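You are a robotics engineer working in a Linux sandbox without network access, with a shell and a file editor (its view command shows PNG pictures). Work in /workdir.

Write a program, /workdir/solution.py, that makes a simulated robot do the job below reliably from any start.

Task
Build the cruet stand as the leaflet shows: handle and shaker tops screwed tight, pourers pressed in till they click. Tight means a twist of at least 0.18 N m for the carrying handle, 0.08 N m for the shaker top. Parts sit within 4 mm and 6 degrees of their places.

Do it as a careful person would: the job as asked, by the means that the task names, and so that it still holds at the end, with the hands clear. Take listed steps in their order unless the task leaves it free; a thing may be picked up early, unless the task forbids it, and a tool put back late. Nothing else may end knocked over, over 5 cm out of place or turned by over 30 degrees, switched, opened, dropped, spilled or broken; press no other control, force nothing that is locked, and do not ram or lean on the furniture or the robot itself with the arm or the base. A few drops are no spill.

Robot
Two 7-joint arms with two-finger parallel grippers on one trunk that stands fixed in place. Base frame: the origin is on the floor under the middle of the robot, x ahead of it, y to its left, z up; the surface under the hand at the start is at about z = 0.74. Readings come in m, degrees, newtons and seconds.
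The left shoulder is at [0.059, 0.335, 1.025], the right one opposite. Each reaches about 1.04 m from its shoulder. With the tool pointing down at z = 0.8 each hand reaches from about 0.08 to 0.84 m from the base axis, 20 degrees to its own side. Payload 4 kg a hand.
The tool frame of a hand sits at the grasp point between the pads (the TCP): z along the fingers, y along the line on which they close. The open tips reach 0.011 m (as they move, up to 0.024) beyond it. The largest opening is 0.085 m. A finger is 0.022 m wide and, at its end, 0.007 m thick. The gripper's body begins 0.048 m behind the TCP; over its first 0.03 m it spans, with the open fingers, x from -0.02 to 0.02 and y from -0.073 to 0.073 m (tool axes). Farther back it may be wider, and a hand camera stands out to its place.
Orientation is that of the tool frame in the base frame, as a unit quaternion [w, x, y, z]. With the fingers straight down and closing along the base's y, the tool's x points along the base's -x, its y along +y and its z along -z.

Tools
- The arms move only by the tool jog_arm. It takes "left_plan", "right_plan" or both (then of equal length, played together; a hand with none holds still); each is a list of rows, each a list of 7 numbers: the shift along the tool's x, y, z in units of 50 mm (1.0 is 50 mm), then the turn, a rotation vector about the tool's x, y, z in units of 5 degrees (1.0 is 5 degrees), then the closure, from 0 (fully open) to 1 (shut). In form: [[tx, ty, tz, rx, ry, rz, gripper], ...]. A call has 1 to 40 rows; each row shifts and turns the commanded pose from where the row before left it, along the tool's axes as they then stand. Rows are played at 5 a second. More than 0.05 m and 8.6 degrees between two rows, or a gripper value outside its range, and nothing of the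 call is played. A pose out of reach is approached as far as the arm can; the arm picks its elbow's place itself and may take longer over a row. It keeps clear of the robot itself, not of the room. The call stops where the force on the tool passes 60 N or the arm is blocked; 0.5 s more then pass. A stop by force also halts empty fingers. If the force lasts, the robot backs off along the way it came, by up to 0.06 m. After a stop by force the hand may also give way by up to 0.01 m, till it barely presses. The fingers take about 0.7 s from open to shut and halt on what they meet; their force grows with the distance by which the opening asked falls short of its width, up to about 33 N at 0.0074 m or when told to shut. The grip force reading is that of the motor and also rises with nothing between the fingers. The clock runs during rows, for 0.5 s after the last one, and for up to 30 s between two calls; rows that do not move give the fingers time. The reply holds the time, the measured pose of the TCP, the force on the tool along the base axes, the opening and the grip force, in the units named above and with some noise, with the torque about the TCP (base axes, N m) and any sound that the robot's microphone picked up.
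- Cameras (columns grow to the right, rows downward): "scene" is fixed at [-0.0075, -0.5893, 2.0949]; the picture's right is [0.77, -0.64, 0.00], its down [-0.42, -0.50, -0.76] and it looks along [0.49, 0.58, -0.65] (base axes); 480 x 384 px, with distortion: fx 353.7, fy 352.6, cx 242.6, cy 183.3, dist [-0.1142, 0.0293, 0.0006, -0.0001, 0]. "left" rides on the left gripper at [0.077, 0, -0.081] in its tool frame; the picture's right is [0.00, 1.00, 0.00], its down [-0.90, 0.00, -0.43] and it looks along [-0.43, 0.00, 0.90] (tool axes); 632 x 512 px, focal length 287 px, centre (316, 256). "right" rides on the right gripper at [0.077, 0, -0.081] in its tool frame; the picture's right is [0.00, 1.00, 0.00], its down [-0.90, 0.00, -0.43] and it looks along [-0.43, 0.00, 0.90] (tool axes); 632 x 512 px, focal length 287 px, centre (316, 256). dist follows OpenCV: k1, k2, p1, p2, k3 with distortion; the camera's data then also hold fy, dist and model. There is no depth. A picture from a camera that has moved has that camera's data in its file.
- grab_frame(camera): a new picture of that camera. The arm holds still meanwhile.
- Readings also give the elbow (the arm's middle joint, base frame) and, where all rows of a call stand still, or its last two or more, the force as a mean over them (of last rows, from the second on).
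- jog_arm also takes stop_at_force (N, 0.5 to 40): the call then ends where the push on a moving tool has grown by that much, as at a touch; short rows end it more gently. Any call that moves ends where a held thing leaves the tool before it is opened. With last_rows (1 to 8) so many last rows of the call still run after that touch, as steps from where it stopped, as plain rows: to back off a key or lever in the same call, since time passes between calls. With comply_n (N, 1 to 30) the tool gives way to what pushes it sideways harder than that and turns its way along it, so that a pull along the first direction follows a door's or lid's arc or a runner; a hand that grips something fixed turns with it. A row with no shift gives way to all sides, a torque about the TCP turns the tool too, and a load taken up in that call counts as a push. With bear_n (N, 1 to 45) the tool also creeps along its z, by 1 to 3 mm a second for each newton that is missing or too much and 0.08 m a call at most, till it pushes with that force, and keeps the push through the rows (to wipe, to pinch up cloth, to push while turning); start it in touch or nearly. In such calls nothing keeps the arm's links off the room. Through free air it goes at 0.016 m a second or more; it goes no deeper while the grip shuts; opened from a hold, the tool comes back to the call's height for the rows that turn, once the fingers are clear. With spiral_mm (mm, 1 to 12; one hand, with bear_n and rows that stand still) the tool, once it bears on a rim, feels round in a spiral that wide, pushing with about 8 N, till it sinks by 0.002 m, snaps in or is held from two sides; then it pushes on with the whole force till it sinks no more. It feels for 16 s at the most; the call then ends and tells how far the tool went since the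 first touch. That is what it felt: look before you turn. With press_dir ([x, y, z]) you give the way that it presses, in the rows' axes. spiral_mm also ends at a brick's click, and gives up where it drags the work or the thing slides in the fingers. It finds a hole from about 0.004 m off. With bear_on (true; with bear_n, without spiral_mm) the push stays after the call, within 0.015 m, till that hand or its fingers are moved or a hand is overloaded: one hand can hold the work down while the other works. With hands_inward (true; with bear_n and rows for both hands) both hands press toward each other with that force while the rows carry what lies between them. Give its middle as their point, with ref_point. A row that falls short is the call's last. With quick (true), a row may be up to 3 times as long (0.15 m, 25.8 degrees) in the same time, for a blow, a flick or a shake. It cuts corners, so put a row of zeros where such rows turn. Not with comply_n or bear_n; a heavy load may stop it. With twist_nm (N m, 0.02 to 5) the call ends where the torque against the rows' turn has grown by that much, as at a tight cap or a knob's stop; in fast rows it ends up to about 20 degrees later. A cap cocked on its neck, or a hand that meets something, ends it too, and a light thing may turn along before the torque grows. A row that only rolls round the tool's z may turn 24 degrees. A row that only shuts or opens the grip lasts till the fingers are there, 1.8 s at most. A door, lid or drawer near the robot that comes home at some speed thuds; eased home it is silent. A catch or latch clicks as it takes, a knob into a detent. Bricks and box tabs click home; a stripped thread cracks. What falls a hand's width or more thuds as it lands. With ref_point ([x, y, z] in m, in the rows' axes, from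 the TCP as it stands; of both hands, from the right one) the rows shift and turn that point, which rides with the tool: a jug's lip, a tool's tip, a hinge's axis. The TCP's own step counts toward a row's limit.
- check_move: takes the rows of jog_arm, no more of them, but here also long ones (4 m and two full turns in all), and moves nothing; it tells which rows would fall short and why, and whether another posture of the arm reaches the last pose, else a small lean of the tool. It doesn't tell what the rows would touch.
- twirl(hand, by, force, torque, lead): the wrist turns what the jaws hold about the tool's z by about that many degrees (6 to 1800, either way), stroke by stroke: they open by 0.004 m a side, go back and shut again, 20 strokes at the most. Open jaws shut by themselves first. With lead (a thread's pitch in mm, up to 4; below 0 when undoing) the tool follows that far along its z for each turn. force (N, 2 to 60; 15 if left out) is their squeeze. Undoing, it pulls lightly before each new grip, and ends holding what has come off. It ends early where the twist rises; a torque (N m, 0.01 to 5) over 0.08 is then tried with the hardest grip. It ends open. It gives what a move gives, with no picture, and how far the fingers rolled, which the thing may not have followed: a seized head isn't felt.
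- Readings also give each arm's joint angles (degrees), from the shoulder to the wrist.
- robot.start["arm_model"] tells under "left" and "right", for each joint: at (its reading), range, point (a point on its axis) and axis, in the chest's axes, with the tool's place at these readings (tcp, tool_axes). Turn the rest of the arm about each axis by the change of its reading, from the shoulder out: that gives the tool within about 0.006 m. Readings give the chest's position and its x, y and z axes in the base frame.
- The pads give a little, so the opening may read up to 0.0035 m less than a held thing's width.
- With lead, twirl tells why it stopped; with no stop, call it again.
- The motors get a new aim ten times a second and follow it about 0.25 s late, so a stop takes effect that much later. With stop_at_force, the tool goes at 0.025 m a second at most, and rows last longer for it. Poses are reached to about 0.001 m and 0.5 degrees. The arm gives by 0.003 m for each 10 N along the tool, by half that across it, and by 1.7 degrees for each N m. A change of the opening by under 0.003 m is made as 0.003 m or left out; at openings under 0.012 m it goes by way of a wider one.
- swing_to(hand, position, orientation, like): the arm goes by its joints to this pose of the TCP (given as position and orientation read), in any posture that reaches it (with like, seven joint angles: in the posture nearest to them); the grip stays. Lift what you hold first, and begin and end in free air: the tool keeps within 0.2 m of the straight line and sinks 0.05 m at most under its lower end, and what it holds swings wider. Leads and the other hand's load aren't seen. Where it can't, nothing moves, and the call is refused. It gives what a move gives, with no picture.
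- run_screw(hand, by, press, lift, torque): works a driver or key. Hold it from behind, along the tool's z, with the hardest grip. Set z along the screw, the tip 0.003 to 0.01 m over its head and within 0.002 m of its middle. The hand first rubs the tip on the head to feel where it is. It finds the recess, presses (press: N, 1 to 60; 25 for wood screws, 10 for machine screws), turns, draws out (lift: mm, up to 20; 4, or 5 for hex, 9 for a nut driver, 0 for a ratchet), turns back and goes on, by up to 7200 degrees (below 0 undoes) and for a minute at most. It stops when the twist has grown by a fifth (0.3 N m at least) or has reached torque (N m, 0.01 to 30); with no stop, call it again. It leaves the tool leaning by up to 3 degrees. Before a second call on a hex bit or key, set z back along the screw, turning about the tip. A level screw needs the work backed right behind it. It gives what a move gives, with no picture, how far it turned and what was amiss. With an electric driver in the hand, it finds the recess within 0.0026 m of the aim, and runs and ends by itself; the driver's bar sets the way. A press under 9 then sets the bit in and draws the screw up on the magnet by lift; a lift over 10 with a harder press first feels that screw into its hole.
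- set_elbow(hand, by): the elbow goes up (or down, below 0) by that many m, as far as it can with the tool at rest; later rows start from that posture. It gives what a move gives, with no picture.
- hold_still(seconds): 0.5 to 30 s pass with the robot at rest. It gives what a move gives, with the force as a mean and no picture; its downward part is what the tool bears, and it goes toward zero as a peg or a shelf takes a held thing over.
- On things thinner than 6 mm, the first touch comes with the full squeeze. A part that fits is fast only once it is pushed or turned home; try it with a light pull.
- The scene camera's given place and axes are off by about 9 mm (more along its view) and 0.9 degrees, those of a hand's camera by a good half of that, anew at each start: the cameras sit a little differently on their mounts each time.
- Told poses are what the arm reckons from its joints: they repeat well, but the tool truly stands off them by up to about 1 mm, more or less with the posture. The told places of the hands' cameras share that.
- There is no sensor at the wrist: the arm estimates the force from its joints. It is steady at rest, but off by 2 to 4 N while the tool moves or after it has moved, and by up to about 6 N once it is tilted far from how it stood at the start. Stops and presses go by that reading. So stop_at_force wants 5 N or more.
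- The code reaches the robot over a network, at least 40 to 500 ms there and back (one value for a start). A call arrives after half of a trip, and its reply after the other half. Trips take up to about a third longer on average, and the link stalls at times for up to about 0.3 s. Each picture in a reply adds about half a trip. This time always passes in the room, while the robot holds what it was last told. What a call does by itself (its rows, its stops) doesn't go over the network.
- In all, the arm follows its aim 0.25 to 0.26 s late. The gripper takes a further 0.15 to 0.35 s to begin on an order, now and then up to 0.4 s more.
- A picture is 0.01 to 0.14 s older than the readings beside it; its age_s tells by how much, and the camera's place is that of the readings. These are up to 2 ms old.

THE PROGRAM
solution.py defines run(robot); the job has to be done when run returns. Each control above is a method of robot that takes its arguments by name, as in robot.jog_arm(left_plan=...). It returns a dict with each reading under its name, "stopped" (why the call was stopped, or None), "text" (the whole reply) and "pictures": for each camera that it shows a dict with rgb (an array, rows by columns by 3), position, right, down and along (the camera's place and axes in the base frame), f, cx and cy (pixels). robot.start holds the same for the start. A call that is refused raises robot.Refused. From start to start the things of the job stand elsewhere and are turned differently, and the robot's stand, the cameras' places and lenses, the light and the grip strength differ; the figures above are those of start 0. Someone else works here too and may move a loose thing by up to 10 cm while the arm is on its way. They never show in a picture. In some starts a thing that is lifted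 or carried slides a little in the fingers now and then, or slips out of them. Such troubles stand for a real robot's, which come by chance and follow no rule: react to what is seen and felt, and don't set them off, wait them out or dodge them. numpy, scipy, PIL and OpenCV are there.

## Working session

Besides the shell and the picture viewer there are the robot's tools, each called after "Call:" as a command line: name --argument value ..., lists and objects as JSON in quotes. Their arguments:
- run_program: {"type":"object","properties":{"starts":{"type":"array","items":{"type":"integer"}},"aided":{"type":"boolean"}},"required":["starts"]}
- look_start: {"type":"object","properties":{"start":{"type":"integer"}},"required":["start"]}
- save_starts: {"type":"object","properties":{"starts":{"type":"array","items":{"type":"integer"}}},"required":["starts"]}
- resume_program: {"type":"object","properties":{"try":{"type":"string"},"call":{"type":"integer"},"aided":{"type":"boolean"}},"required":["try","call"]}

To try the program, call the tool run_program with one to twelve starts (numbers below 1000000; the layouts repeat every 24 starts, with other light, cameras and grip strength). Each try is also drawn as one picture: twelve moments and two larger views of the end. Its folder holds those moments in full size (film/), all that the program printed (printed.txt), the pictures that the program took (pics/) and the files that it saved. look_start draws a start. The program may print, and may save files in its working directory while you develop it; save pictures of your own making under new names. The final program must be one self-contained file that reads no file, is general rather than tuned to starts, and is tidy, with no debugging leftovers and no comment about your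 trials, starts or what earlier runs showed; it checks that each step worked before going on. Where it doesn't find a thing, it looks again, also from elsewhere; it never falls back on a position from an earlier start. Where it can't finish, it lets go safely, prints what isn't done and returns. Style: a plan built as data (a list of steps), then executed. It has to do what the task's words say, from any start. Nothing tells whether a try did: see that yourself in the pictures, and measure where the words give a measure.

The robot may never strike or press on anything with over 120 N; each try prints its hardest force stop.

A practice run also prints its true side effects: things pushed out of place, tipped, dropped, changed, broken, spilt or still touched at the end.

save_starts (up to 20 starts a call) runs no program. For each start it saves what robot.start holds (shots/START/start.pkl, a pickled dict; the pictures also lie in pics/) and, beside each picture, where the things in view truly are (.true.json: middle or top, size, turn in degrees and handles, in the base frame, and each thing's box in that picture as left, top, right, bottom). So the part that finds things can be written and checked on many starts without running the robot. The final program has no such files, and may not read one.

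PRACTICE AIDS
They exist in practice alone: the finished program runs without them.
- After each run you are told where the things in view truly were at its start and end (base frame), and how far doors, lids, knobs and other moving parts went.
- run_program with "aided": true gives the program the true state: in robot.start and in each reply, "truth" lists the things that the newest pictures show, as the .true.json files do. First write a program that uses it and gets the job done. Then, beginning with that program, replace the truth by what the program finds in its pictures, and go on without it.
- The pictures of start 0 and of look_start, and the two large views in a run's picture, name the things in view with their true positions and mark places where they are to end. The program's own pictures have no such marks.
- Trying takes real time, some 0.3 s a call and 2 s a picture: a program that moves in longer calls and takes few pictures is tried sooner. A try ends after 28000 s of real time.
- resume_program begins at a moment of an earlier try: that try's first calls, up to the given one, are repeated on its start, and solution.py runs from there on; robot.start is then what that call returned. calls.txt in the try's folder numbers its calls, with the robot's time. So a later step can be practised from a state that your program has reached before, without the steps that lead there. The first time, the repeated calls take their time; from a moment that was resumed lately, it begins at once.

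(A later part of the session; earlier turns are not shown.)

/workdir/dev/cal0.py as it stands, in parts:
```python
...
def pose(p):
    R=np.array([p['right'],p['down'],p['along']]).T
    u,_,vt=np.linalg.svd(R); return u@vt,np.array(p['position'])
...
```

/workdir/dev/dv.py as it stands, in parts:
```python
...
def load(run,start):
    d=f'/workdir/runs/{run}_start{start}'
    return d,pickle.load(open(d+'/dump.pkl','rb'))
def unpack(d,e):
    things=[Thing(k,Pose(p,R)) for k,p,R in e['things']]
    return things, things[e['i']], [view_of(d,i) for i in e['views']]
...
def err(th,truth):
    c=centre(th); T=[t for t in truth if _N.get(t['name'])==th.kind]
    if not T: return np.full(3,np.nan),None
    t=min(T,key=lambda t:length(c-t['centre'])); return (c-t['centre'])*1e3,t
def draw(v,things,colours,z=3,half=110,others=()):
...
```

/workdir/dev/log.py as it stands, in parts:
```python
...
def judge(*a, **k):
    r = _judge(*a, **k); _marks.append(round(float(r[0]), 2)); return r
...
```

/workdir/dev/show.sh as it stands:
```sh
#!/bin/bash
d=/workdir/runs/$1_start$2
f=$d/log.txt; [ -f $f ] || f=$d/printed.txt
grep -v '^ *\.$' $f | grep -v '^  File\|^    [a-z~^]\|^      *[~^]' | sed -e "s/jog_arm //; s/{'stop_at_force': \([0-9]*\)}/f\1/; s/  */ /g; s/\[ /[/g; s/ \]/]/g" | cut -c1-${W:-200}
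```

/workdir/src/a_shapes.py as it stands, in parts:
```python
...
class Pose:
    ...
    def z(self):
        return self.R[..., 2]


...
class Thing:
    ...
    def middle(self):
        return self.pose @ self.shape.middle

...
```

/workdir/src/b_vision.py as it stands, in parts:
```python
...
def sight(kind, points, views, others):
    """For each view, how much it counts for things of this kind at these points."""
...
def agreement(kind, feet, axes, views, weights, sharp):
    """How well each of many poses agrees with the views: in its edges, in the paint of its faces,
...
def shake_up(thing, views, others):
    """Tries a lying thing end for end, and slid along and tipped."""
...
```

```bash
cd /workdir && W=150 dev/show.sh 019 5 | sed -n '10,$p' | grep -v "f6\|aim" | head -22; echo =====; W=150 dev/show.sh 019 23 | sed -n '/STEP set_in vinegar pourer/,$p' | grep -v "f6\|aim" | head -50; echo ====;  W=150 dev/show.sh 019 22 | grep "TROUBLE\|ELBOW\|SEARCH\|spiral\|STEP\|heard" | head -40
```

```text
 182.5 #107 confirm stand [105, 107] True [1.19, 1.15] moved [0.2 0.3 -0.1] err [-0.6 0.7 -0.2] tilt 0/0 dyaw 1.2
 182.5 #107 way stand right w25/35 a0 lean 0 cost 0.9 -> U [420. 0. 740.]
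 197.3 #118 in hand stand 118 [1.04, 1.43] was err [0.1 -0.4 -0.5] tilt 1/1 dyaw 1.3 now err [-1.8 -0.4 -2.5] tilt 1/1 dyaw -0.1
 222.6 #132 l {} [501.4 33.8 930.3] F [0.3 0.7 2.8] Tz 0.05 w 85.1 {' reach, approached as far as the arm can': 'row 9 (row 9: joint 1 at its end (1 i
 222.6 #132 ELBOW [175. -68. 92. 69. 53. 96. -92.] [28. 43. 0. 67. -12. 80. -50.] [501.4 33.8 930.3]
 223.5 #133 -> [175. -67. 94. 69. 52. 95. -92.]
 224.3 #134 l {} [502.8 33.4 930.3] F [0.1 1.5 2.9] Tz 0.1 w 85.1 {' reach, approached as far as the arm can': 'row 1 (row 1: joint 1 at its end (1 is
 224.3 #134 ELBOW [175. -67. 94. 69. 52. 95. -91.] [28. 43. 0. 67. -12. 80. -50.] [502.8 33.4 930.3]
 225.2 #135 -> [175. -67. 94. 69. 52. 95. -91.]
 225.9 #136 l {} [504.1 33.4 930.7] F [-0.5 1. 1.9] Tz 0.12 w 85.1 {' reach, approached as far as the arm can': 'row 1 (row 1: joint 1 at its end (1 i
 225.9 #136 ELBOW [175. -66. 95. 68. 50. 95. -90.] [27. 43. 0. 66. -12. 81. -50.] [504.1 33.4 930.7]
 226.8 #137 -> [175. -66. 95. 68. 50. 95. -90.]
 227.6 #138 l {} [505.2 34.2 930.8] F [-0.6 1.3 2.2] Tz 0.18 w 85.1 {' reach, approached as far as the arm can': 'row 1 (row 1: joint 1 at its end (1 
 227.6 #138 ELBOW [175. -66. 95. 68. 51. 95. -90.] [27. 43. 0. 67. -12. 80. -49.] [505.2 34.2 930.8]
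 228.4 #139 -> [175. -66. 95. 68. 51. 95. -90.]
 228.4 #139 TROUBLE the left arm finds no clear way
stand: the left arm finds no clear way
 229.4 #140 l {} [509.2 36.1 940.3] F [-0.1 1.7 1.2] Tz 0.07 w 85.1 {' reach, approached as far as the arm can': 'row 2 (row 2: joint 1 at its end (1 
 229.4 #140 stock rai594,180 sta420,1 oil749,-336 vin420,-240 pot681,-291 pep566,-317 sal650,-365 han725,129L top566,-204 pou640,70L top575,-259
 229.4 #140 STEP draw_near stand cpu 40
 232.2 #141 l {} [507.8 34.3 940.4] F [-0.3 2.2 1.] Tz 0.17 w 85.1 {' reach, approached as far as the arm can': 'row 1 (row 1: joint 1 at its end (1 i
 232.2 #141 ELBOW [175. -65. 96. 67. 50. 95. -89.] [27. 42. 0. 66. -12. 81. -50.] [507.8 34.3 940.4]
=====
 628.0 #325 STEP set_in vinegar pourer cpu 44
 639.3 #331 confirm pourer [329, 331] True [1.03, 1.05, 1.07, 0.94, 1.03] moved [-0.5 -0.3 -0.1] err [1.9 0.3 1.] tilt 87/90
 639.3 #331 way pourer left w0/0 a90 lean 3 cost -3.9 -> None [702.4 161.6 749.9]
 652.5 #339 l {'bear_n': 6} [714.9 149.4 786.1] F [-3.5 0.8 5.8] Tz 0.02 w 0.0 
 660.4 #346 confirm pourer [344, 346] True [1.04, 1.08, 1.07, 0.99, 1.03] moved [-0.6 -1.8 0.1] err [1.6 0.3 0.9] tilt 88/90
 660.4 #346 way pourer left w0/0 a90 lean 3 cost -3.4 -> None [696.2 147.5 749.8]
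 673.9 #354 l {'bear_n': 6} [706.4 133.8 785.5] F [-3.1 0.2 4.8] Tz -0.03 w 0.0 
 684.9 #363 confirm pourer [361, 363] True [0.92, 1.12, 1.14, 0.75, 1.14] moved [0.7 -0.9 0.3] err [2.2 -0.5 0.8] tilt 89/90
 684.9 #363 way pourer left w21/31 a90 lean 2 cost 7.3 -> L [420. 266. 750.5]
 699.9 #373 in hand pourer 373 [1.11, 1.25] was err [1.2 -0.9 -0.7] tilt 90/92 now err [1.3 -0.9 -0.7] tilt 90/92
 717.1 #387 confirm pourer [385, 387] True [1.08, 1.08, 0.8, 0.84, 1.09] moved [0.4 0.8 0.2] err [1.2 -0.9 0.5] tilt 89/90
 717.1 #387 way pourer left w21/31 a60 lean 30 cost 5.7 -> U [420. 320. 740.]
 735.3 #398 in hand pourer 398 [1.05, 1.32] was err [0.2 0.9 0.6] tilt 0/0 now err [-0.9 2.5 -2.9] tilt 2/0
 757.3 #412 confirm pourer [410, 412] True [1.05, 1.05] moved [2.2 -0.5 0.] err [1.3 0.5 -3.] tilt 0/0
 757.3 #412 way pourer left w21/31 a0 lean 0 cost 1.2 -> vinegar pourer [372.8 -20.6 857.9]
 776.5 #426 in hand pourer 426 [0.5, 0.85] was err [0.9 0.9 -2.] tilt 0/1 now err [4.2 1.7 -4.6] tilt 5/1
 776.5 #426 confirm vinegar cruet [424, 426] True [1.41, 1.41] moved [1.4 0.3 0.] err [1.2 -0.3 -0.1] tilt 0/0
 801.3 #432 l {'bear_n': 10, 'spiral_mm': 4} [369.5 -21.8 904.] F [-1.4 -1.2 7.2] Tz -0.2 w 20.8 {'the left tool went since the first touch': [0.0, 0.
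 807.7 #438 in hand pourer 438 [1.18, 1.27] was err [4.7 0.6 -4.5] tilt 0/4 now err [4.7 0.6 -4.5] tilt 0/4
 807.7 #438 confirm vinegar cruet [436, 438] True [1.46, 1.47] moved [-0.5 -0.3 0.] err [0.6 -0.6 -0.1] tilt 0/0
 832.3 #444 l {'bear_n': 10, 'spiral_mm': 4} [369.7 -22.3 904.] F [-1. -0.8 6.8] Tz -0.05 w 20.8 {'the left tool went since the first touch': [0.0001,
 839.7 #450 in hand pourer 450 [0.86, 1.25] was err [4.5 1. -4.6] tilt 0/3 now err [7.5 1.7 -7.2] tilt 5/3
 839.7 #450 confirm vinegar cruet [448, 450] True [1.44, 1.43] moved [0.1 -0.2 0.] err [0.8 -0.9 -0.1] tilt 0/0
 852.5 #460 sits pourer [458, 460] False [0.06, 0.05] err [-94.2 12.1 1.9] tilt 0/0
 879.8 #476 sits pourer [465, 467, 470, 473, 476] False [0.11, -0.01] err [-94.2 12.1 1.9] tilt 0/0
 879.8 #476 TROUBLE it does not sit in its place
vinegar pourer: it does not sit in its place
 879.8 #476 STEP set_in vinegar pourer cpu 49
 879.8 #476 SEARCH pourer [373.8 -20.9 883.9]
1024.1 #566 found [518.3 -601.6 750.8] [-0.3 0.9 0.2]
1024.1 #566 TROUBLE no way to get at the pourer
vinegar pourer: no way to get at the pourer
1024.1 #566 STEP set_in vinegar pourer cpu 68
1024.1 #566 SEARCH pourer [518.3 -601.6 750.8]
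1067.8 #587 l {} [603.6 91.7 1020.] F [0.9 -0.6 -0.7] Tz -0.05 w 31.7 {' reach, approached as far as the arm can': 'row 6 (row 6: joint 1 at its end (
1067.8 #587 ELBOW [175. -59. 92. 60. 67. 102. 113.] [26. 38. 0. 57. 3. 80. 144.] [603.6 91.7 1020.]
1068.8 #588 -> [175. -58. 94. 60. 65. 100. 114.]
1069.7 #589 l {} [604.2 91.6 1020.1] F [0.8 -1.1 -1.1] Tz -0.04 w 31.7 {' reach, approached as far as the arm can': 'row 1 (row 1: joint 1 at its end 
1069.7 #589 ELBOW [176. -57. 95. 59. 64. 100. 114.] [26. 38. 0. 57. 3. 80. 143.] [604.2 91.6 1020.1]
1070.6 #590 -> [176. -57. 95. 59. 64. 100. 114.]
1071.5 #591 l {} [603.5 90.4 1020.1] F [1.1 -0.5 -1.4] Tz -0.1 w 31.7 {' reach, approached as far as the arm can': 'row 1 (row 1: joint 1 at its end (
1071.5 #591 ELBOW [176. -57. 95. 60. 64. 100. 114.] [26. 38. 0. 57. 3. 80. 143.] [603.5 90.4 1020.1]
1072.4 #592 -> [176. -57. 95. 60. 64. 100. 114.]
1073.3 #593 l {} [603.3 89.9 1020.9] F [0.1 -0.8 -1.6] Tz -0.09 w 31.7 {' reach, approached as far as the arm can': 'row 1 (row 1: joint 1 at its end 
1073.3 #593 ELBOW [175. -57. 95. 60. 64. 99. 113.] [26. 38. 0. 58. 3. 80. 143.] [603.3 89.9 1020.9]
1074.3 #594 -> [175. -57. 95. 60. 64. 99. 113.]
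1074.3 #594 TROUBLE the left arm finds no clear way
vinegar pourer: the left arm finds no clear way
1074.3 #594 STEP set_in vinegar pourer cpu 70
1074.3 #594 SEARCH pourer [518.3 -601.6 750.8]
====
 0.0 #0 STEP survey table cpu 1
 59.3 #43 STEP draw_near stand cpu 31
 144.8 #80 STEP set_in rail cpu 33
 183.0 #109 STEP set_in handle cpu 34
 257.2 #166 TROUBLE the handle is never where it was seen
 259.3 #167 STEP set_in handle cpu 42
 285.3 #194 TROUBLE the handle is never where it was seen
 287.4 #195 STEP set_in handle cpu 50
 350.9 #248 STEP screw_handle handle cpu 52
 498.0 #264 STEP set_in oil cruet cpu 53
 618.4 #349 STEP set_in vinegar cruet cpu 57
 741.5 #435 STEP set_in oil pourer cpu 61
 780.2 #465 STEP press_pourer oil pourer cpu 62
 799.0 #477 l f40 [473.3 -31.6 908.] F [-2.4 1. 6.1] Tz -0.11 w 6.9 TOUCH {'heard': 'snap'}
 802.7 #480 STEP set_in vinegar pourer cpu 63
 860.4 #506 l {'bear_n': 10, 'spiral_mm': 4} [374.2 -28.9 905.6] F [-0.8 0.2 9.6] Tz 0.04 w 20.7 {'the left tool went since the first touch': [0.0009,
 888.8 #518 l {'bear_n': 10, 'spiral_mm': 4} [374.7 -27.8 905.5] F [-0.5 -0.1 9.3] Tz -0.1 w 20.7 {'the left tool went since the first touch': [0.0005
 916.7 #530 l {'bear_n': 10, 'spiral_mm': 4} [373.5 -27.2 905.1] F [-0.3 0.2 9.6] Tz -0.01 w 20.7 {'the left tool went since the first touch': [-0.000
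 917.7 #531 TROUBLE it does not go in
 932.3 #543 STEP set_in vinegar pourer cpu 64
 965.8 #573 STEP press_pourer vinegar pourer cpu 66
 981.4 #586 l f40 [375.7 -28.4 907.5] F [-2.4 0.6 4.5] Tz 0.1 w 9.3 TOUCH {'heard': 'snap'}
 985.8 #589 STEP set_in salt shaker cpu 66
1031.0 #622 STEP set_in pepper shaker cpu 67
1069.7 #652 STEP set_in salt top cpu 69
1105.7 #681 STEP screw_top salt top cpu 71
1130.5 #698 STEP screw_top salt top cpu 71
1152.4 #716 STEP screw_top salt top cpu 71
1184.4 #740 STEP screw_top salt top cpu 72
1206.6 #758 STEP screw_top salt top cpu 72
```

```bash
cd /workdir/dev && cat > h5.py <<'E'
from dv import *
rows=[]
for run,st,call in [('019',7,376),('019',10,51)]:
    d,D=load(run,st)
    e=[e for e in D if e['tag']=='confirm' and e['views'][-1]['call']==call][0]
    things,th,views=unpack(d,e); others=[t for t in things if t is not th]
    trials=[th]+shake_up(th,views,others)
    fits=[judge(t,views,others) for t in trials]
    for m,f in fits:
        vs=views; w=sight(f.kind,f.middle[None],vs,others)
        print(st,round(m,2),err(f,views[-1].truth)[0],f.pose.z,agreement(f.kind,f.pose.p[None],f.pose.R[None],vs,w,1)[0]*100)
    a=fits[0][1]; b=[f for m,f in fits if f.pose.z@a.pose.z<0][0]
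    rows.append(np.hstack([draw(v,[a,b],[(0,255,0),(0,0,255)],z=3,half=80,others=others) for v in views]))
cv2.imwrite('/workdir/v/h1.png',np.vstack(rows))
E
python3 h5.py
```

```text
7 1.7 [-0.5 -1.5 -1.1] [0.1 1.  0. ] [59.1 74.3  4.2]
7 1.76 [ -1.2 -11.   -0.9] [-0.1 -1.  -0. ] [62.7 80.   6.6]
7 1.7 [-0.5 -1.5 -1.2] [0.1 1.  0. ] [59.1 74.3  4.2]
10 1.15 [-0.3 -0.5 -3.9] [0.  1.  0.2] [35.8 44.8  7.5]
10 1.22 [-0.8 -9.8 -5. ] [-0.1 -1.  -0.1] [37.2 40.   4.2]
10 1.08 [-1.5 -6.2  2.4] [ 0.  -1.  -0.2] [36.9 40.7  3.2]
```

View /workdir/v/h1.png

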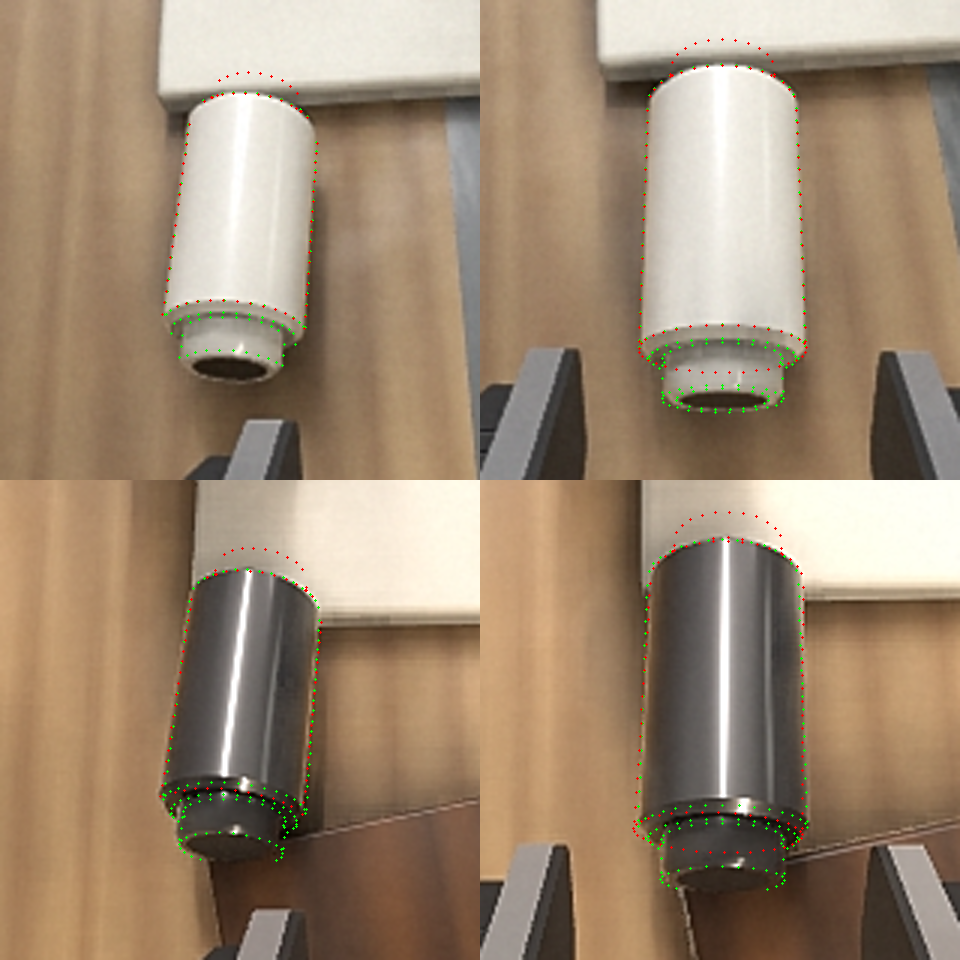

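```bash
cd /workdir && ls && wc -l src/*.py dev/*.py && cat src/a_shapes.py
```

```text
dev
pics
runs
shots
solution.py
src
start0
summ.py
summ2.py
v
   318 src/a_shapes.py
   391 src/b_vision.py
   160 src/c_arms.py
   254 src/d_plan.py
   503 src/e_job.py
  1626 dev/all.py
    40 dev/base.py
    47 dev/c1.py
    48 dev/cal0.py
    13 dev/data.py
    47 dev/dv.py
    20 dev/e1.py
    22 dev/g1.py
    23 dev/g2.py
    29 dev/g3.py
    16 dev/g4.py
    30 dev/g5.py
     7 dev/g6.py
    11 dev/h1.py
     9 dev/h2.py
    31 dev/h3.py
    21 dev/h4.py
    14 dev/h5.py
    60 dev/kin.py
    35 dev/lib.py
    77 dev/log.py
    29 dev/meas.py
    42 dev/p1.py
    23 dev/p2.py
    18 dev/p3.py
    20 dev/p4.py
    10 dev/p5.py
    30 dev/plan_view.py
    24 dev/r1.py
    16 dev/sheet.py
   145 dev/survey_solution.py
     9 dev/t1.py
    26 dev/t2.py
    32 dev/t3.py
    23 dev/t4.py
    15 dev/t5.py
    35 dev/t6.py
    18 dev/t7.py
    14 dev/t8.py
    31 dev/x.py
  4412 total
"""Builds the cruet stand as its leaflet shows.

Both hand cameras survey the table, and the parts are found by fitting their outlines to the
pictures. The stand is drawn onto the free table in front of the robot. Each step of PLAN then
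fetches one part, stands it up if it lies, sets it in, fastens it and checks the result.
"""
from contextlib import suppress
from dataclasses import dataclass, field
from functools import cache, cached_property
from itertools import combinations, product

import cv2
import numpy as np
from scipy.optimize import least_squares
from scipy.spatial.transform import Rotation

MM = 1e-3
TABLE = 0.74
X, Y, UP = np.eye(3)
SCATTER = np.random.default_rng(0).normal(size=(400, 6))


class Trouble(Exception):
    """A step did not work out."""


# ---------------------------------------------------------------- geometry

def unit(v):
    v = np.asarray(v, float)
    return v / (np.linalg.norm(v, axis=-1, keepdims=True) + 1e-12)


def length(v):
    return np.linalg.norm(v, axis=-1)


def turn(axis, degrees):
    """Rotation matrix (or a stack of them) about an axis."""
    return Rotation.from_rotvec(unit(axis) * np.radians(degrees)[..., None]).as_matrix()


def angle(a, b):
    return np.degrees(np.arccos(np.clip(np.sum(unit(a) * unit(b), -1), -1, 1)))


def twist(a, b, axis):
    """The signed angle from a to b about an axis."""
    return np.degrees(np.arctan2(np.sum(np.cross(a, b) * axis, -1), np.sum(a * b, -1)))


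def frame(z, x):
    """Axes with this z, and with x as near to the given x as can be."""
    z = unit(z)
    y = unit(np.cross(z, x + np.array([1e-7, 2e-7, 3e-7])))
    return np.stack(np.broadcast_arrays(np.cross(y, z), y, z), -1)


def steps(first, last, most):
    """The middles of equal pieces, none longer than most."""
    count = max(1, int(np.ceil(abs(last - first) / most)))
    return first + (np.arange(count) + 0.5) / count * (last - first)


@dataclass
class Pose:
    """A place with three axes, or a stack of them."""
    p: np.ndarray
    R: np.ndarray = field(default_factory=lambda: np.eye(3))

    def __matmul__(self, other):
        if isinstance(other, Pose):
            return Pose(self.p + (self.R @ other.p[..., None])[..., 0], self.R @ other.R)
        return (self.p[:, None] if self.p.ndim > 1 else self.p) + other @ self.R.swapaxes(-1, -2)

    def __getitem__(self, index):
        return Pose(self.p[index], self.R[index])

    def inverse(self):
        return Pose(-self.p @ self.R, self.R.T)

    def shifted(self, by):
        p = self.p + by
        return Pose(p, np.broadcast_to(self.R, p.shape + (3,)).copy())

    def turned(self, rotation, about):
        """By a rotation vector in radians, about a point."""
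        R = Rotation.from_rotvec(rotation).as_matrix()
        return Pose(about + R @ (self.p - about), R @ self.R)

    def spun(self, degrees):
        """About its own z."""
        return self @ Pose(np.zeros(np.shape(degrees) + (3,)), turn(UP, degrees))

    def gap(self, other):
        """Distance and angle to another pose."""
        return length(self.p - other.p), np.degrees(Rotation.from_matrix(self.R.T @ other.R).magnitude())

    @property
    def z(self):
        return self.R[..., 2]


def stack(poses):
    return Pose(np.vstack([pose.p for pose in poses]), np.vstack([pose.R.reshape(-1, 3, 3) for pose in poses]))


def line(first, last, stride, sweep, extra_turns=0):
    """The poses on the straight way, so many m and degrees apart at most."""
    axis, tilt = np.cross(first.z, last.z), angle(first.z, last.z)
    roll = twist(turn(axis, tilt) @ first.R[:, 0], last.R[:, 0], last.z) + 360 * extra_turns
    count = int(np.ceil(max(1, length(last.p - first.p) / stride, np.hypot(tilt, roll) / sweep)))
    t = np.arange(1, count + 1) / count
    return Pose(first.p + t[:, None] * (last.p - first.p), turn(axis, t * tilt) @ first.R @ turn(UP, t * roll))


# ---------------------------------------------------------------- shapes

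class Lathe:
    """A turned part, given from foot to top as (height, radius, paint from there on) in mm."""

    def __init__(self, *profile):
        self.z, self.r = np.array([corner[:2] for corner in profile]).T * MM
        self.height, self.reach = self.z[-1], self.z[-1] / 2 + self.r.max() / 2
        self.middle = self.height / 2 * UP
        self.normals = unit(np.c_[np.diff(self.z), -np.diff(self.r)])
        paints = [corner[2] for corner in profile[:-1]]
        limbs, rings, skin = [], [], []
        for i, paint in enumerate(paints):
            z, r, dz, dr = self.z[i], self.r[i], *np.diff([self.z, self.r])[:, i]
            for t in steps(0, 1, 3 * MM / np.hypot(dz, dr)):
                if dz > 0:
                    limbs += [(z + t * dz, r + t * dr, dr / dz, side) for side in (-1, 1)]
                skin += [(z + t * dz, r + t * dr, a, i, PAINTS[paint].index)
                         for a in steps(-np.pi, np.pi, 3 * MM / (r + t * dr))]
            if i and (paint != paints[i - 1] or self.normals[i] @ self.normals[i - 1] < 0.8):
                rings += [(z, r, a, i) for a in steps(-np.pi, np.pi, 3 * MM / r)]
        self.limbs, self.rings, self.skin = (np.array(rows).T for rows in (limbs, rings, skin))
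        self.around = np.c_[self.skin[1] * np.cos(self.skin[2]),
                            self.skin[1] * np.sin(self.skin[2]), self.skin[0]]

    def radius(self, z):
        return np.interp(z, self.z, self.r)

    def distance(self, points):
        """From the surface, below zero inside."""
        z, r = points[..., 2, None], np.hypot(points[..., 0], points[..., 1])[..., None]
        dz, dr = np.diff(self.z), np.diff(self.r)
        t = np.clip(((z - self.z[:-1]) * dz + (r - self.r[:-1]) * dr) / (dz**2 + dr**2), 0, 1)
        gap = np.hypot(z - self.z[:-1] - t * dz, r - self.r[:-1] - t * dr).min(-1)
        return np.where(r[..., 0] < self.radius(z[..., 0]), -gap, gap)

    def hides(self, points, eye):
        ray = eye - points
        nearest = -np.sum(points[:, :2] * ray[:, :2], 1) / (np.sum(ray[:, :2]**2, 1) + 1e-12)
        t = np.c_[(self.z - points[:, 2:]) / (ray[:, 2:] + 1e-9), nearest, 1.5 * MM / length(ray)]
        limit = np.c_[np.tile(self.r, (len(t), 1)), self.radius(points[:, 2:] + t[:, -2:] * ray[:, 2:])]
        off = length(points[:, None, :2] + t[..., None] * ray[:, None, :2])
        return ((t > 1e-3) & (t < 1) & (off < limit - 0.4 * MM)).any(1)

    def _facing(self, band, z, r, a, eye):
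        out, up = self.normals[band.astype(int)].T
        return (out * (eye[0] * np.cos(a) - r) + up * (eye[2] - z)) / length(eye - self.middle)

    def outline(self, eye):
        """Points and directions of the edges that show from the eye. Faces seen at a grazing
        angle mirror what lies behind them, so their edges are left out, the more from afar."""
        spin = frame(UP, eye)
        eye = eye @ spin
        z, r, slope, side = self.limbs
        cos = (r + slope * (eye[2] - z)) / (eye[0] + 1e-9)
        sin = side * np.sqrt(np.maximum(1 - cos**2, 0))
        points, tangents = [np.c_[r * cos, r * sin, z]], [np.c_[slope * cos, slope * sin, side**2]]
        z, r, a, band = self.rings
        points = np.vstack(points + [np.c_[r * np.cos(a), r * np.sin(a), z]])
        tangents = np.vstack(tangents + [np.c_[-np.sin(a), np.cos(a), 0 * a]])
        facing = np.maximum(self._facing(band, z, r, a, eye), self._facing(band - 1, z, r, a, eye))
        across = length(np.cross(unit(tangents), unit(eye - points)))[:len(cos)]
        grazing = 0.37 if length(eye - self.middle) > 0.22 else 0.18
        keep = np.r_[(abs(cos) < 0.95) & (across > grazing), facing > grazing] & ~self.hides(points, eye)
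        return points[keep] @ spin.T, tangents[keep] @ spin.T

    def faces(self, eye):
        """Rows of (point, paint): on the surface that shows from the eye, and just beside it."""
        spin = frame(UP, eye)
        eye = eye @ spin
        z, r, a, band, paint = self.skin
        keep = (self._facing(band, z, r, a, eye) > 0.55) & ~self.hides(self.around, eye)
        beside = np.c_[0 * r, np.sign(a) * (r + 4 * MM), z][self.normals[band.astype(int), 0] > 0.9]
        return (np.c_[self.around[keep] @ spin.T, paint[keep]],
                np.c_[beside @ spin.T, paint[self.normals[band.astype(int), 0] > 0.9]])


class Slab:
    """A plate with holes (x, y, radius) and posts (x, y, radius, top), in mm."""

    def __init__(self, size, paint, holes=(), posts=()):
        self.half, self.height = np.array(size[:2]) / 2 * MM, size[2] * MM
        self.middle, self.reach = self.height * UP, length(self.half)
        self.holes, self.posts = np.reshape(holes, (-1, 3)) * MM, np.reshape(posts, (-1, 4)) * MM
        a, b = self.half
        edges = [(x, side * b, self.height, 1, 0) for side in (-1, 1) for x in steps(-a, a, 6 * MM)]
        edges += [(side * a, y, self.height, 0, 1) for side in (-1, 1) for y in steps(-b, b, 6 * MM)]
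        self.skirt = np.c_[edges, np.zeros(len(edges))] * [1, 1, 0, 1, 1, 1]
        for x, y, r, z in [(*hole, self.height) for hole in self.holes] + list(self.posts):
            edges += [(x + r * np.cos(t), y + r * np.sin(t), z, -np.sin(t), np.cos(t))
                      for t in steps(0, 2 * np.pi, 3 * MM / r)]
        self.edges = np.c_[edges, np.zeros(len(edges))]
        top = np.array([(x, y, self.height) for x in steps(-a, a, 8 * MM) for y in steps(-b, b, 8 * MM)])
        self.top = top[self._inset(top) > 3 * MM]
        self.around = np.vstack([top, self.edges[:, :3], self.skirt[:, :3]])
        self.paint = PAINTS[paint].index

    def _inset(self, points):
        """How far the points lie within the plate's face."""
        beyond = abs(points[..., :2]) - self.half
        inset = -length(np.maximum(beyond, 0)) - np.minimum(beyond.max(-1), 0)
        for x, y, r in self.holes:
            inset = np.minimum(inset, length(points[..., :2] - [x, y]) - r)
        return inset

    def distance(self, points):
        z = points[..., 2]
        pairs = [(-self._inset(points), np.maximum(z - self.height, -z))]
        pairs += [(length(points[..., :2] - [x, y]) - r, z - top) for x, y, r, top in self.posts]
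        return np.min([np.hypot(np.maximum(a, 0), np.maximum(b, 0)) + np.minimum(np.maximum(a, b), 0)
                       for a, b in pairs], 0)

    def hides(self, points, eye):
        t = (self.height - points[:, 2:]) / (eye[2] - points[:, 2:])
        return (t[:, 0] > 2e-3) & (self._inset(points + t * (eye - points)) > -0.5 * MM)

    def outline(self, eye):
        edges = np.vstack([self.edges, self.skirt[self._inset(self.skirt[:, :3] + (
            eye - self.skirt[:, :3]) * self.height / eye[2]) < -1.5 * MM]])
        return edges[:, :3], edges[:, 3:]

    def faces(self, eye):
        beside = self.skirt[:, :3] * np.r_[1 + 10 * MM / self.half, 1] + self.middle
        return [np.c_[points, np.full(len(points), self.paint)] for points in (self.top, beside)]


@dataclass
class Paint:
    """Mean and spread of log brightness, log red/green and log blue/green."""
    index: int
    mean: tuple
    spread: tuple


PAINTS = {name: Paint(i, *look) for i, (name, look) in enumerate({
    "green": ((4.5, -0.26, -0.55), (0.6, 0.16, 0.2)),
    "brown": ((4.5, 0.57, -0.4), (0.5, 0.13, 0.11)),
    "white": ((5.5, 0.06, -0.14), (0.36, 0.07, 0.09)),
    "black": ((3.7, 0.07, -0.1), (0.58, 0.11, 0.11)),
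    "blue": ((4.4, -0.08, 0.16), (0.7, 0.13, 0.16)),
    "red": ((4.5, 0.72, -0.19), (0.6, 0.14, 0.08)),
    "walnut": ((4.25, 0.34, -0.33), (0.36, 0.11, 0.16)),
    "birch": ((4.85, 0.17, -0.35), (0.4, 0.08, 0.12)),
    "chrome": ((4.9, 0.07, -0.11), (0.9, 0.09, 0.09)),
}.items())}


def cruet(paint):
    return Lathe((0, 0, paint), (0, 23, paint), (52, 23, "white"), (59, 23, paint), (62, 23, paint),
                 (70, 21.5, paint), (77, 19, paint), (84, 15, paint), (89, 10.7, paint),
                 (112, 10.7, paint), (112, 5.7, "black"), (112, 0))


def shaker(paint):
    return Lathe((0, 0, paint), (0, 16.5, paint), (56, 16.5, paint), (58, 14.5, paint),
                 (58, 11.8, paint), (66, 11.8, paint), (66, 9, "black"), (66, 0))


RAIL_HOLES = [(-48, 26, 24.2), (48, 26, 24.2), (-52, -33, 17.5), (52, -33, 17.5), (0, -35, 15),
              (0, 26, 4.5), (-26, -9, 3.3), (26, -9, 3.3)]
SHAPES = {
    "red board": Slab((240, 190, 18), "red", posts=[(55, -60, 3.2, 30)]),
    "white board": Slab((240, 200, 10), "white"),
    "leaflet": Slab((420, 305, 3), "white"),
    "stand": Slab((160, 120, 16), "walnut", posts=[(0, 26, 12.5, 44), (0, 26, 3.8, 68),
                                                   (-26, -9, 6, 44), (26, -9, 6, 44)]),
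    "rail": Slab((160, 120, 8), "walnut", holes=RAIL_HOLES),
    "oil cruet": cruet("green"),
    "vinegar cruet": cruet("brown"),
    "salt shaker": shaker("white"),
    "pepper shaker": shaker("black"),
    "pot": Lathe((0, 0, "blue"), (0, 14, "blue"), (54, 14, "blue"), (54, 10.5, "birch"),
                 (62, 7, "birch"), (65, 3, "birch"), (66, 0)),
    "handle": Lathe((0, 0, "chrome"), (0, 12.5, "chrome"), (18, 12.5, "chrome"), (24, 5, "chrome"),
                    (100, 5, "walnut"), (100, 8, "walnut"), (107, 15, "walnut"),
                    (121, 15, "walnut"), (127, 10, "walnut"), (127, 0)),
    "pourer": Lathe((0, 0, "black"), (0, 5, "black"), (12, 5, "chrome"), (12, 10.5, "chrome"),
                    (22, 10.5, "chrome"), (26, 3.7, "chrome"), (52, 2.2, "chrome"), (52, 0)),
    "top": Lathe((0, 0, "chrome"), (0, 15, "chrome"), (12, 15, "chrome"), (17, 11, "chrome"), (17, 0)),
}


@dataclass(eq=False)
class Thing:
    kind: str
    pose: Pose

    @property
    def shape(self):
        return SHAPES[self.kind]

    @property
    def middle(self):
        return self.pose @ self.shape.middle

    def distance(self, points):
        return self.shape.distance(self.pose.inverse() @ points)

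    def hides(self, points, eye):
        back = self.pose.inverse()
        return self.shape.hides(back @ points, back @ eye)
```

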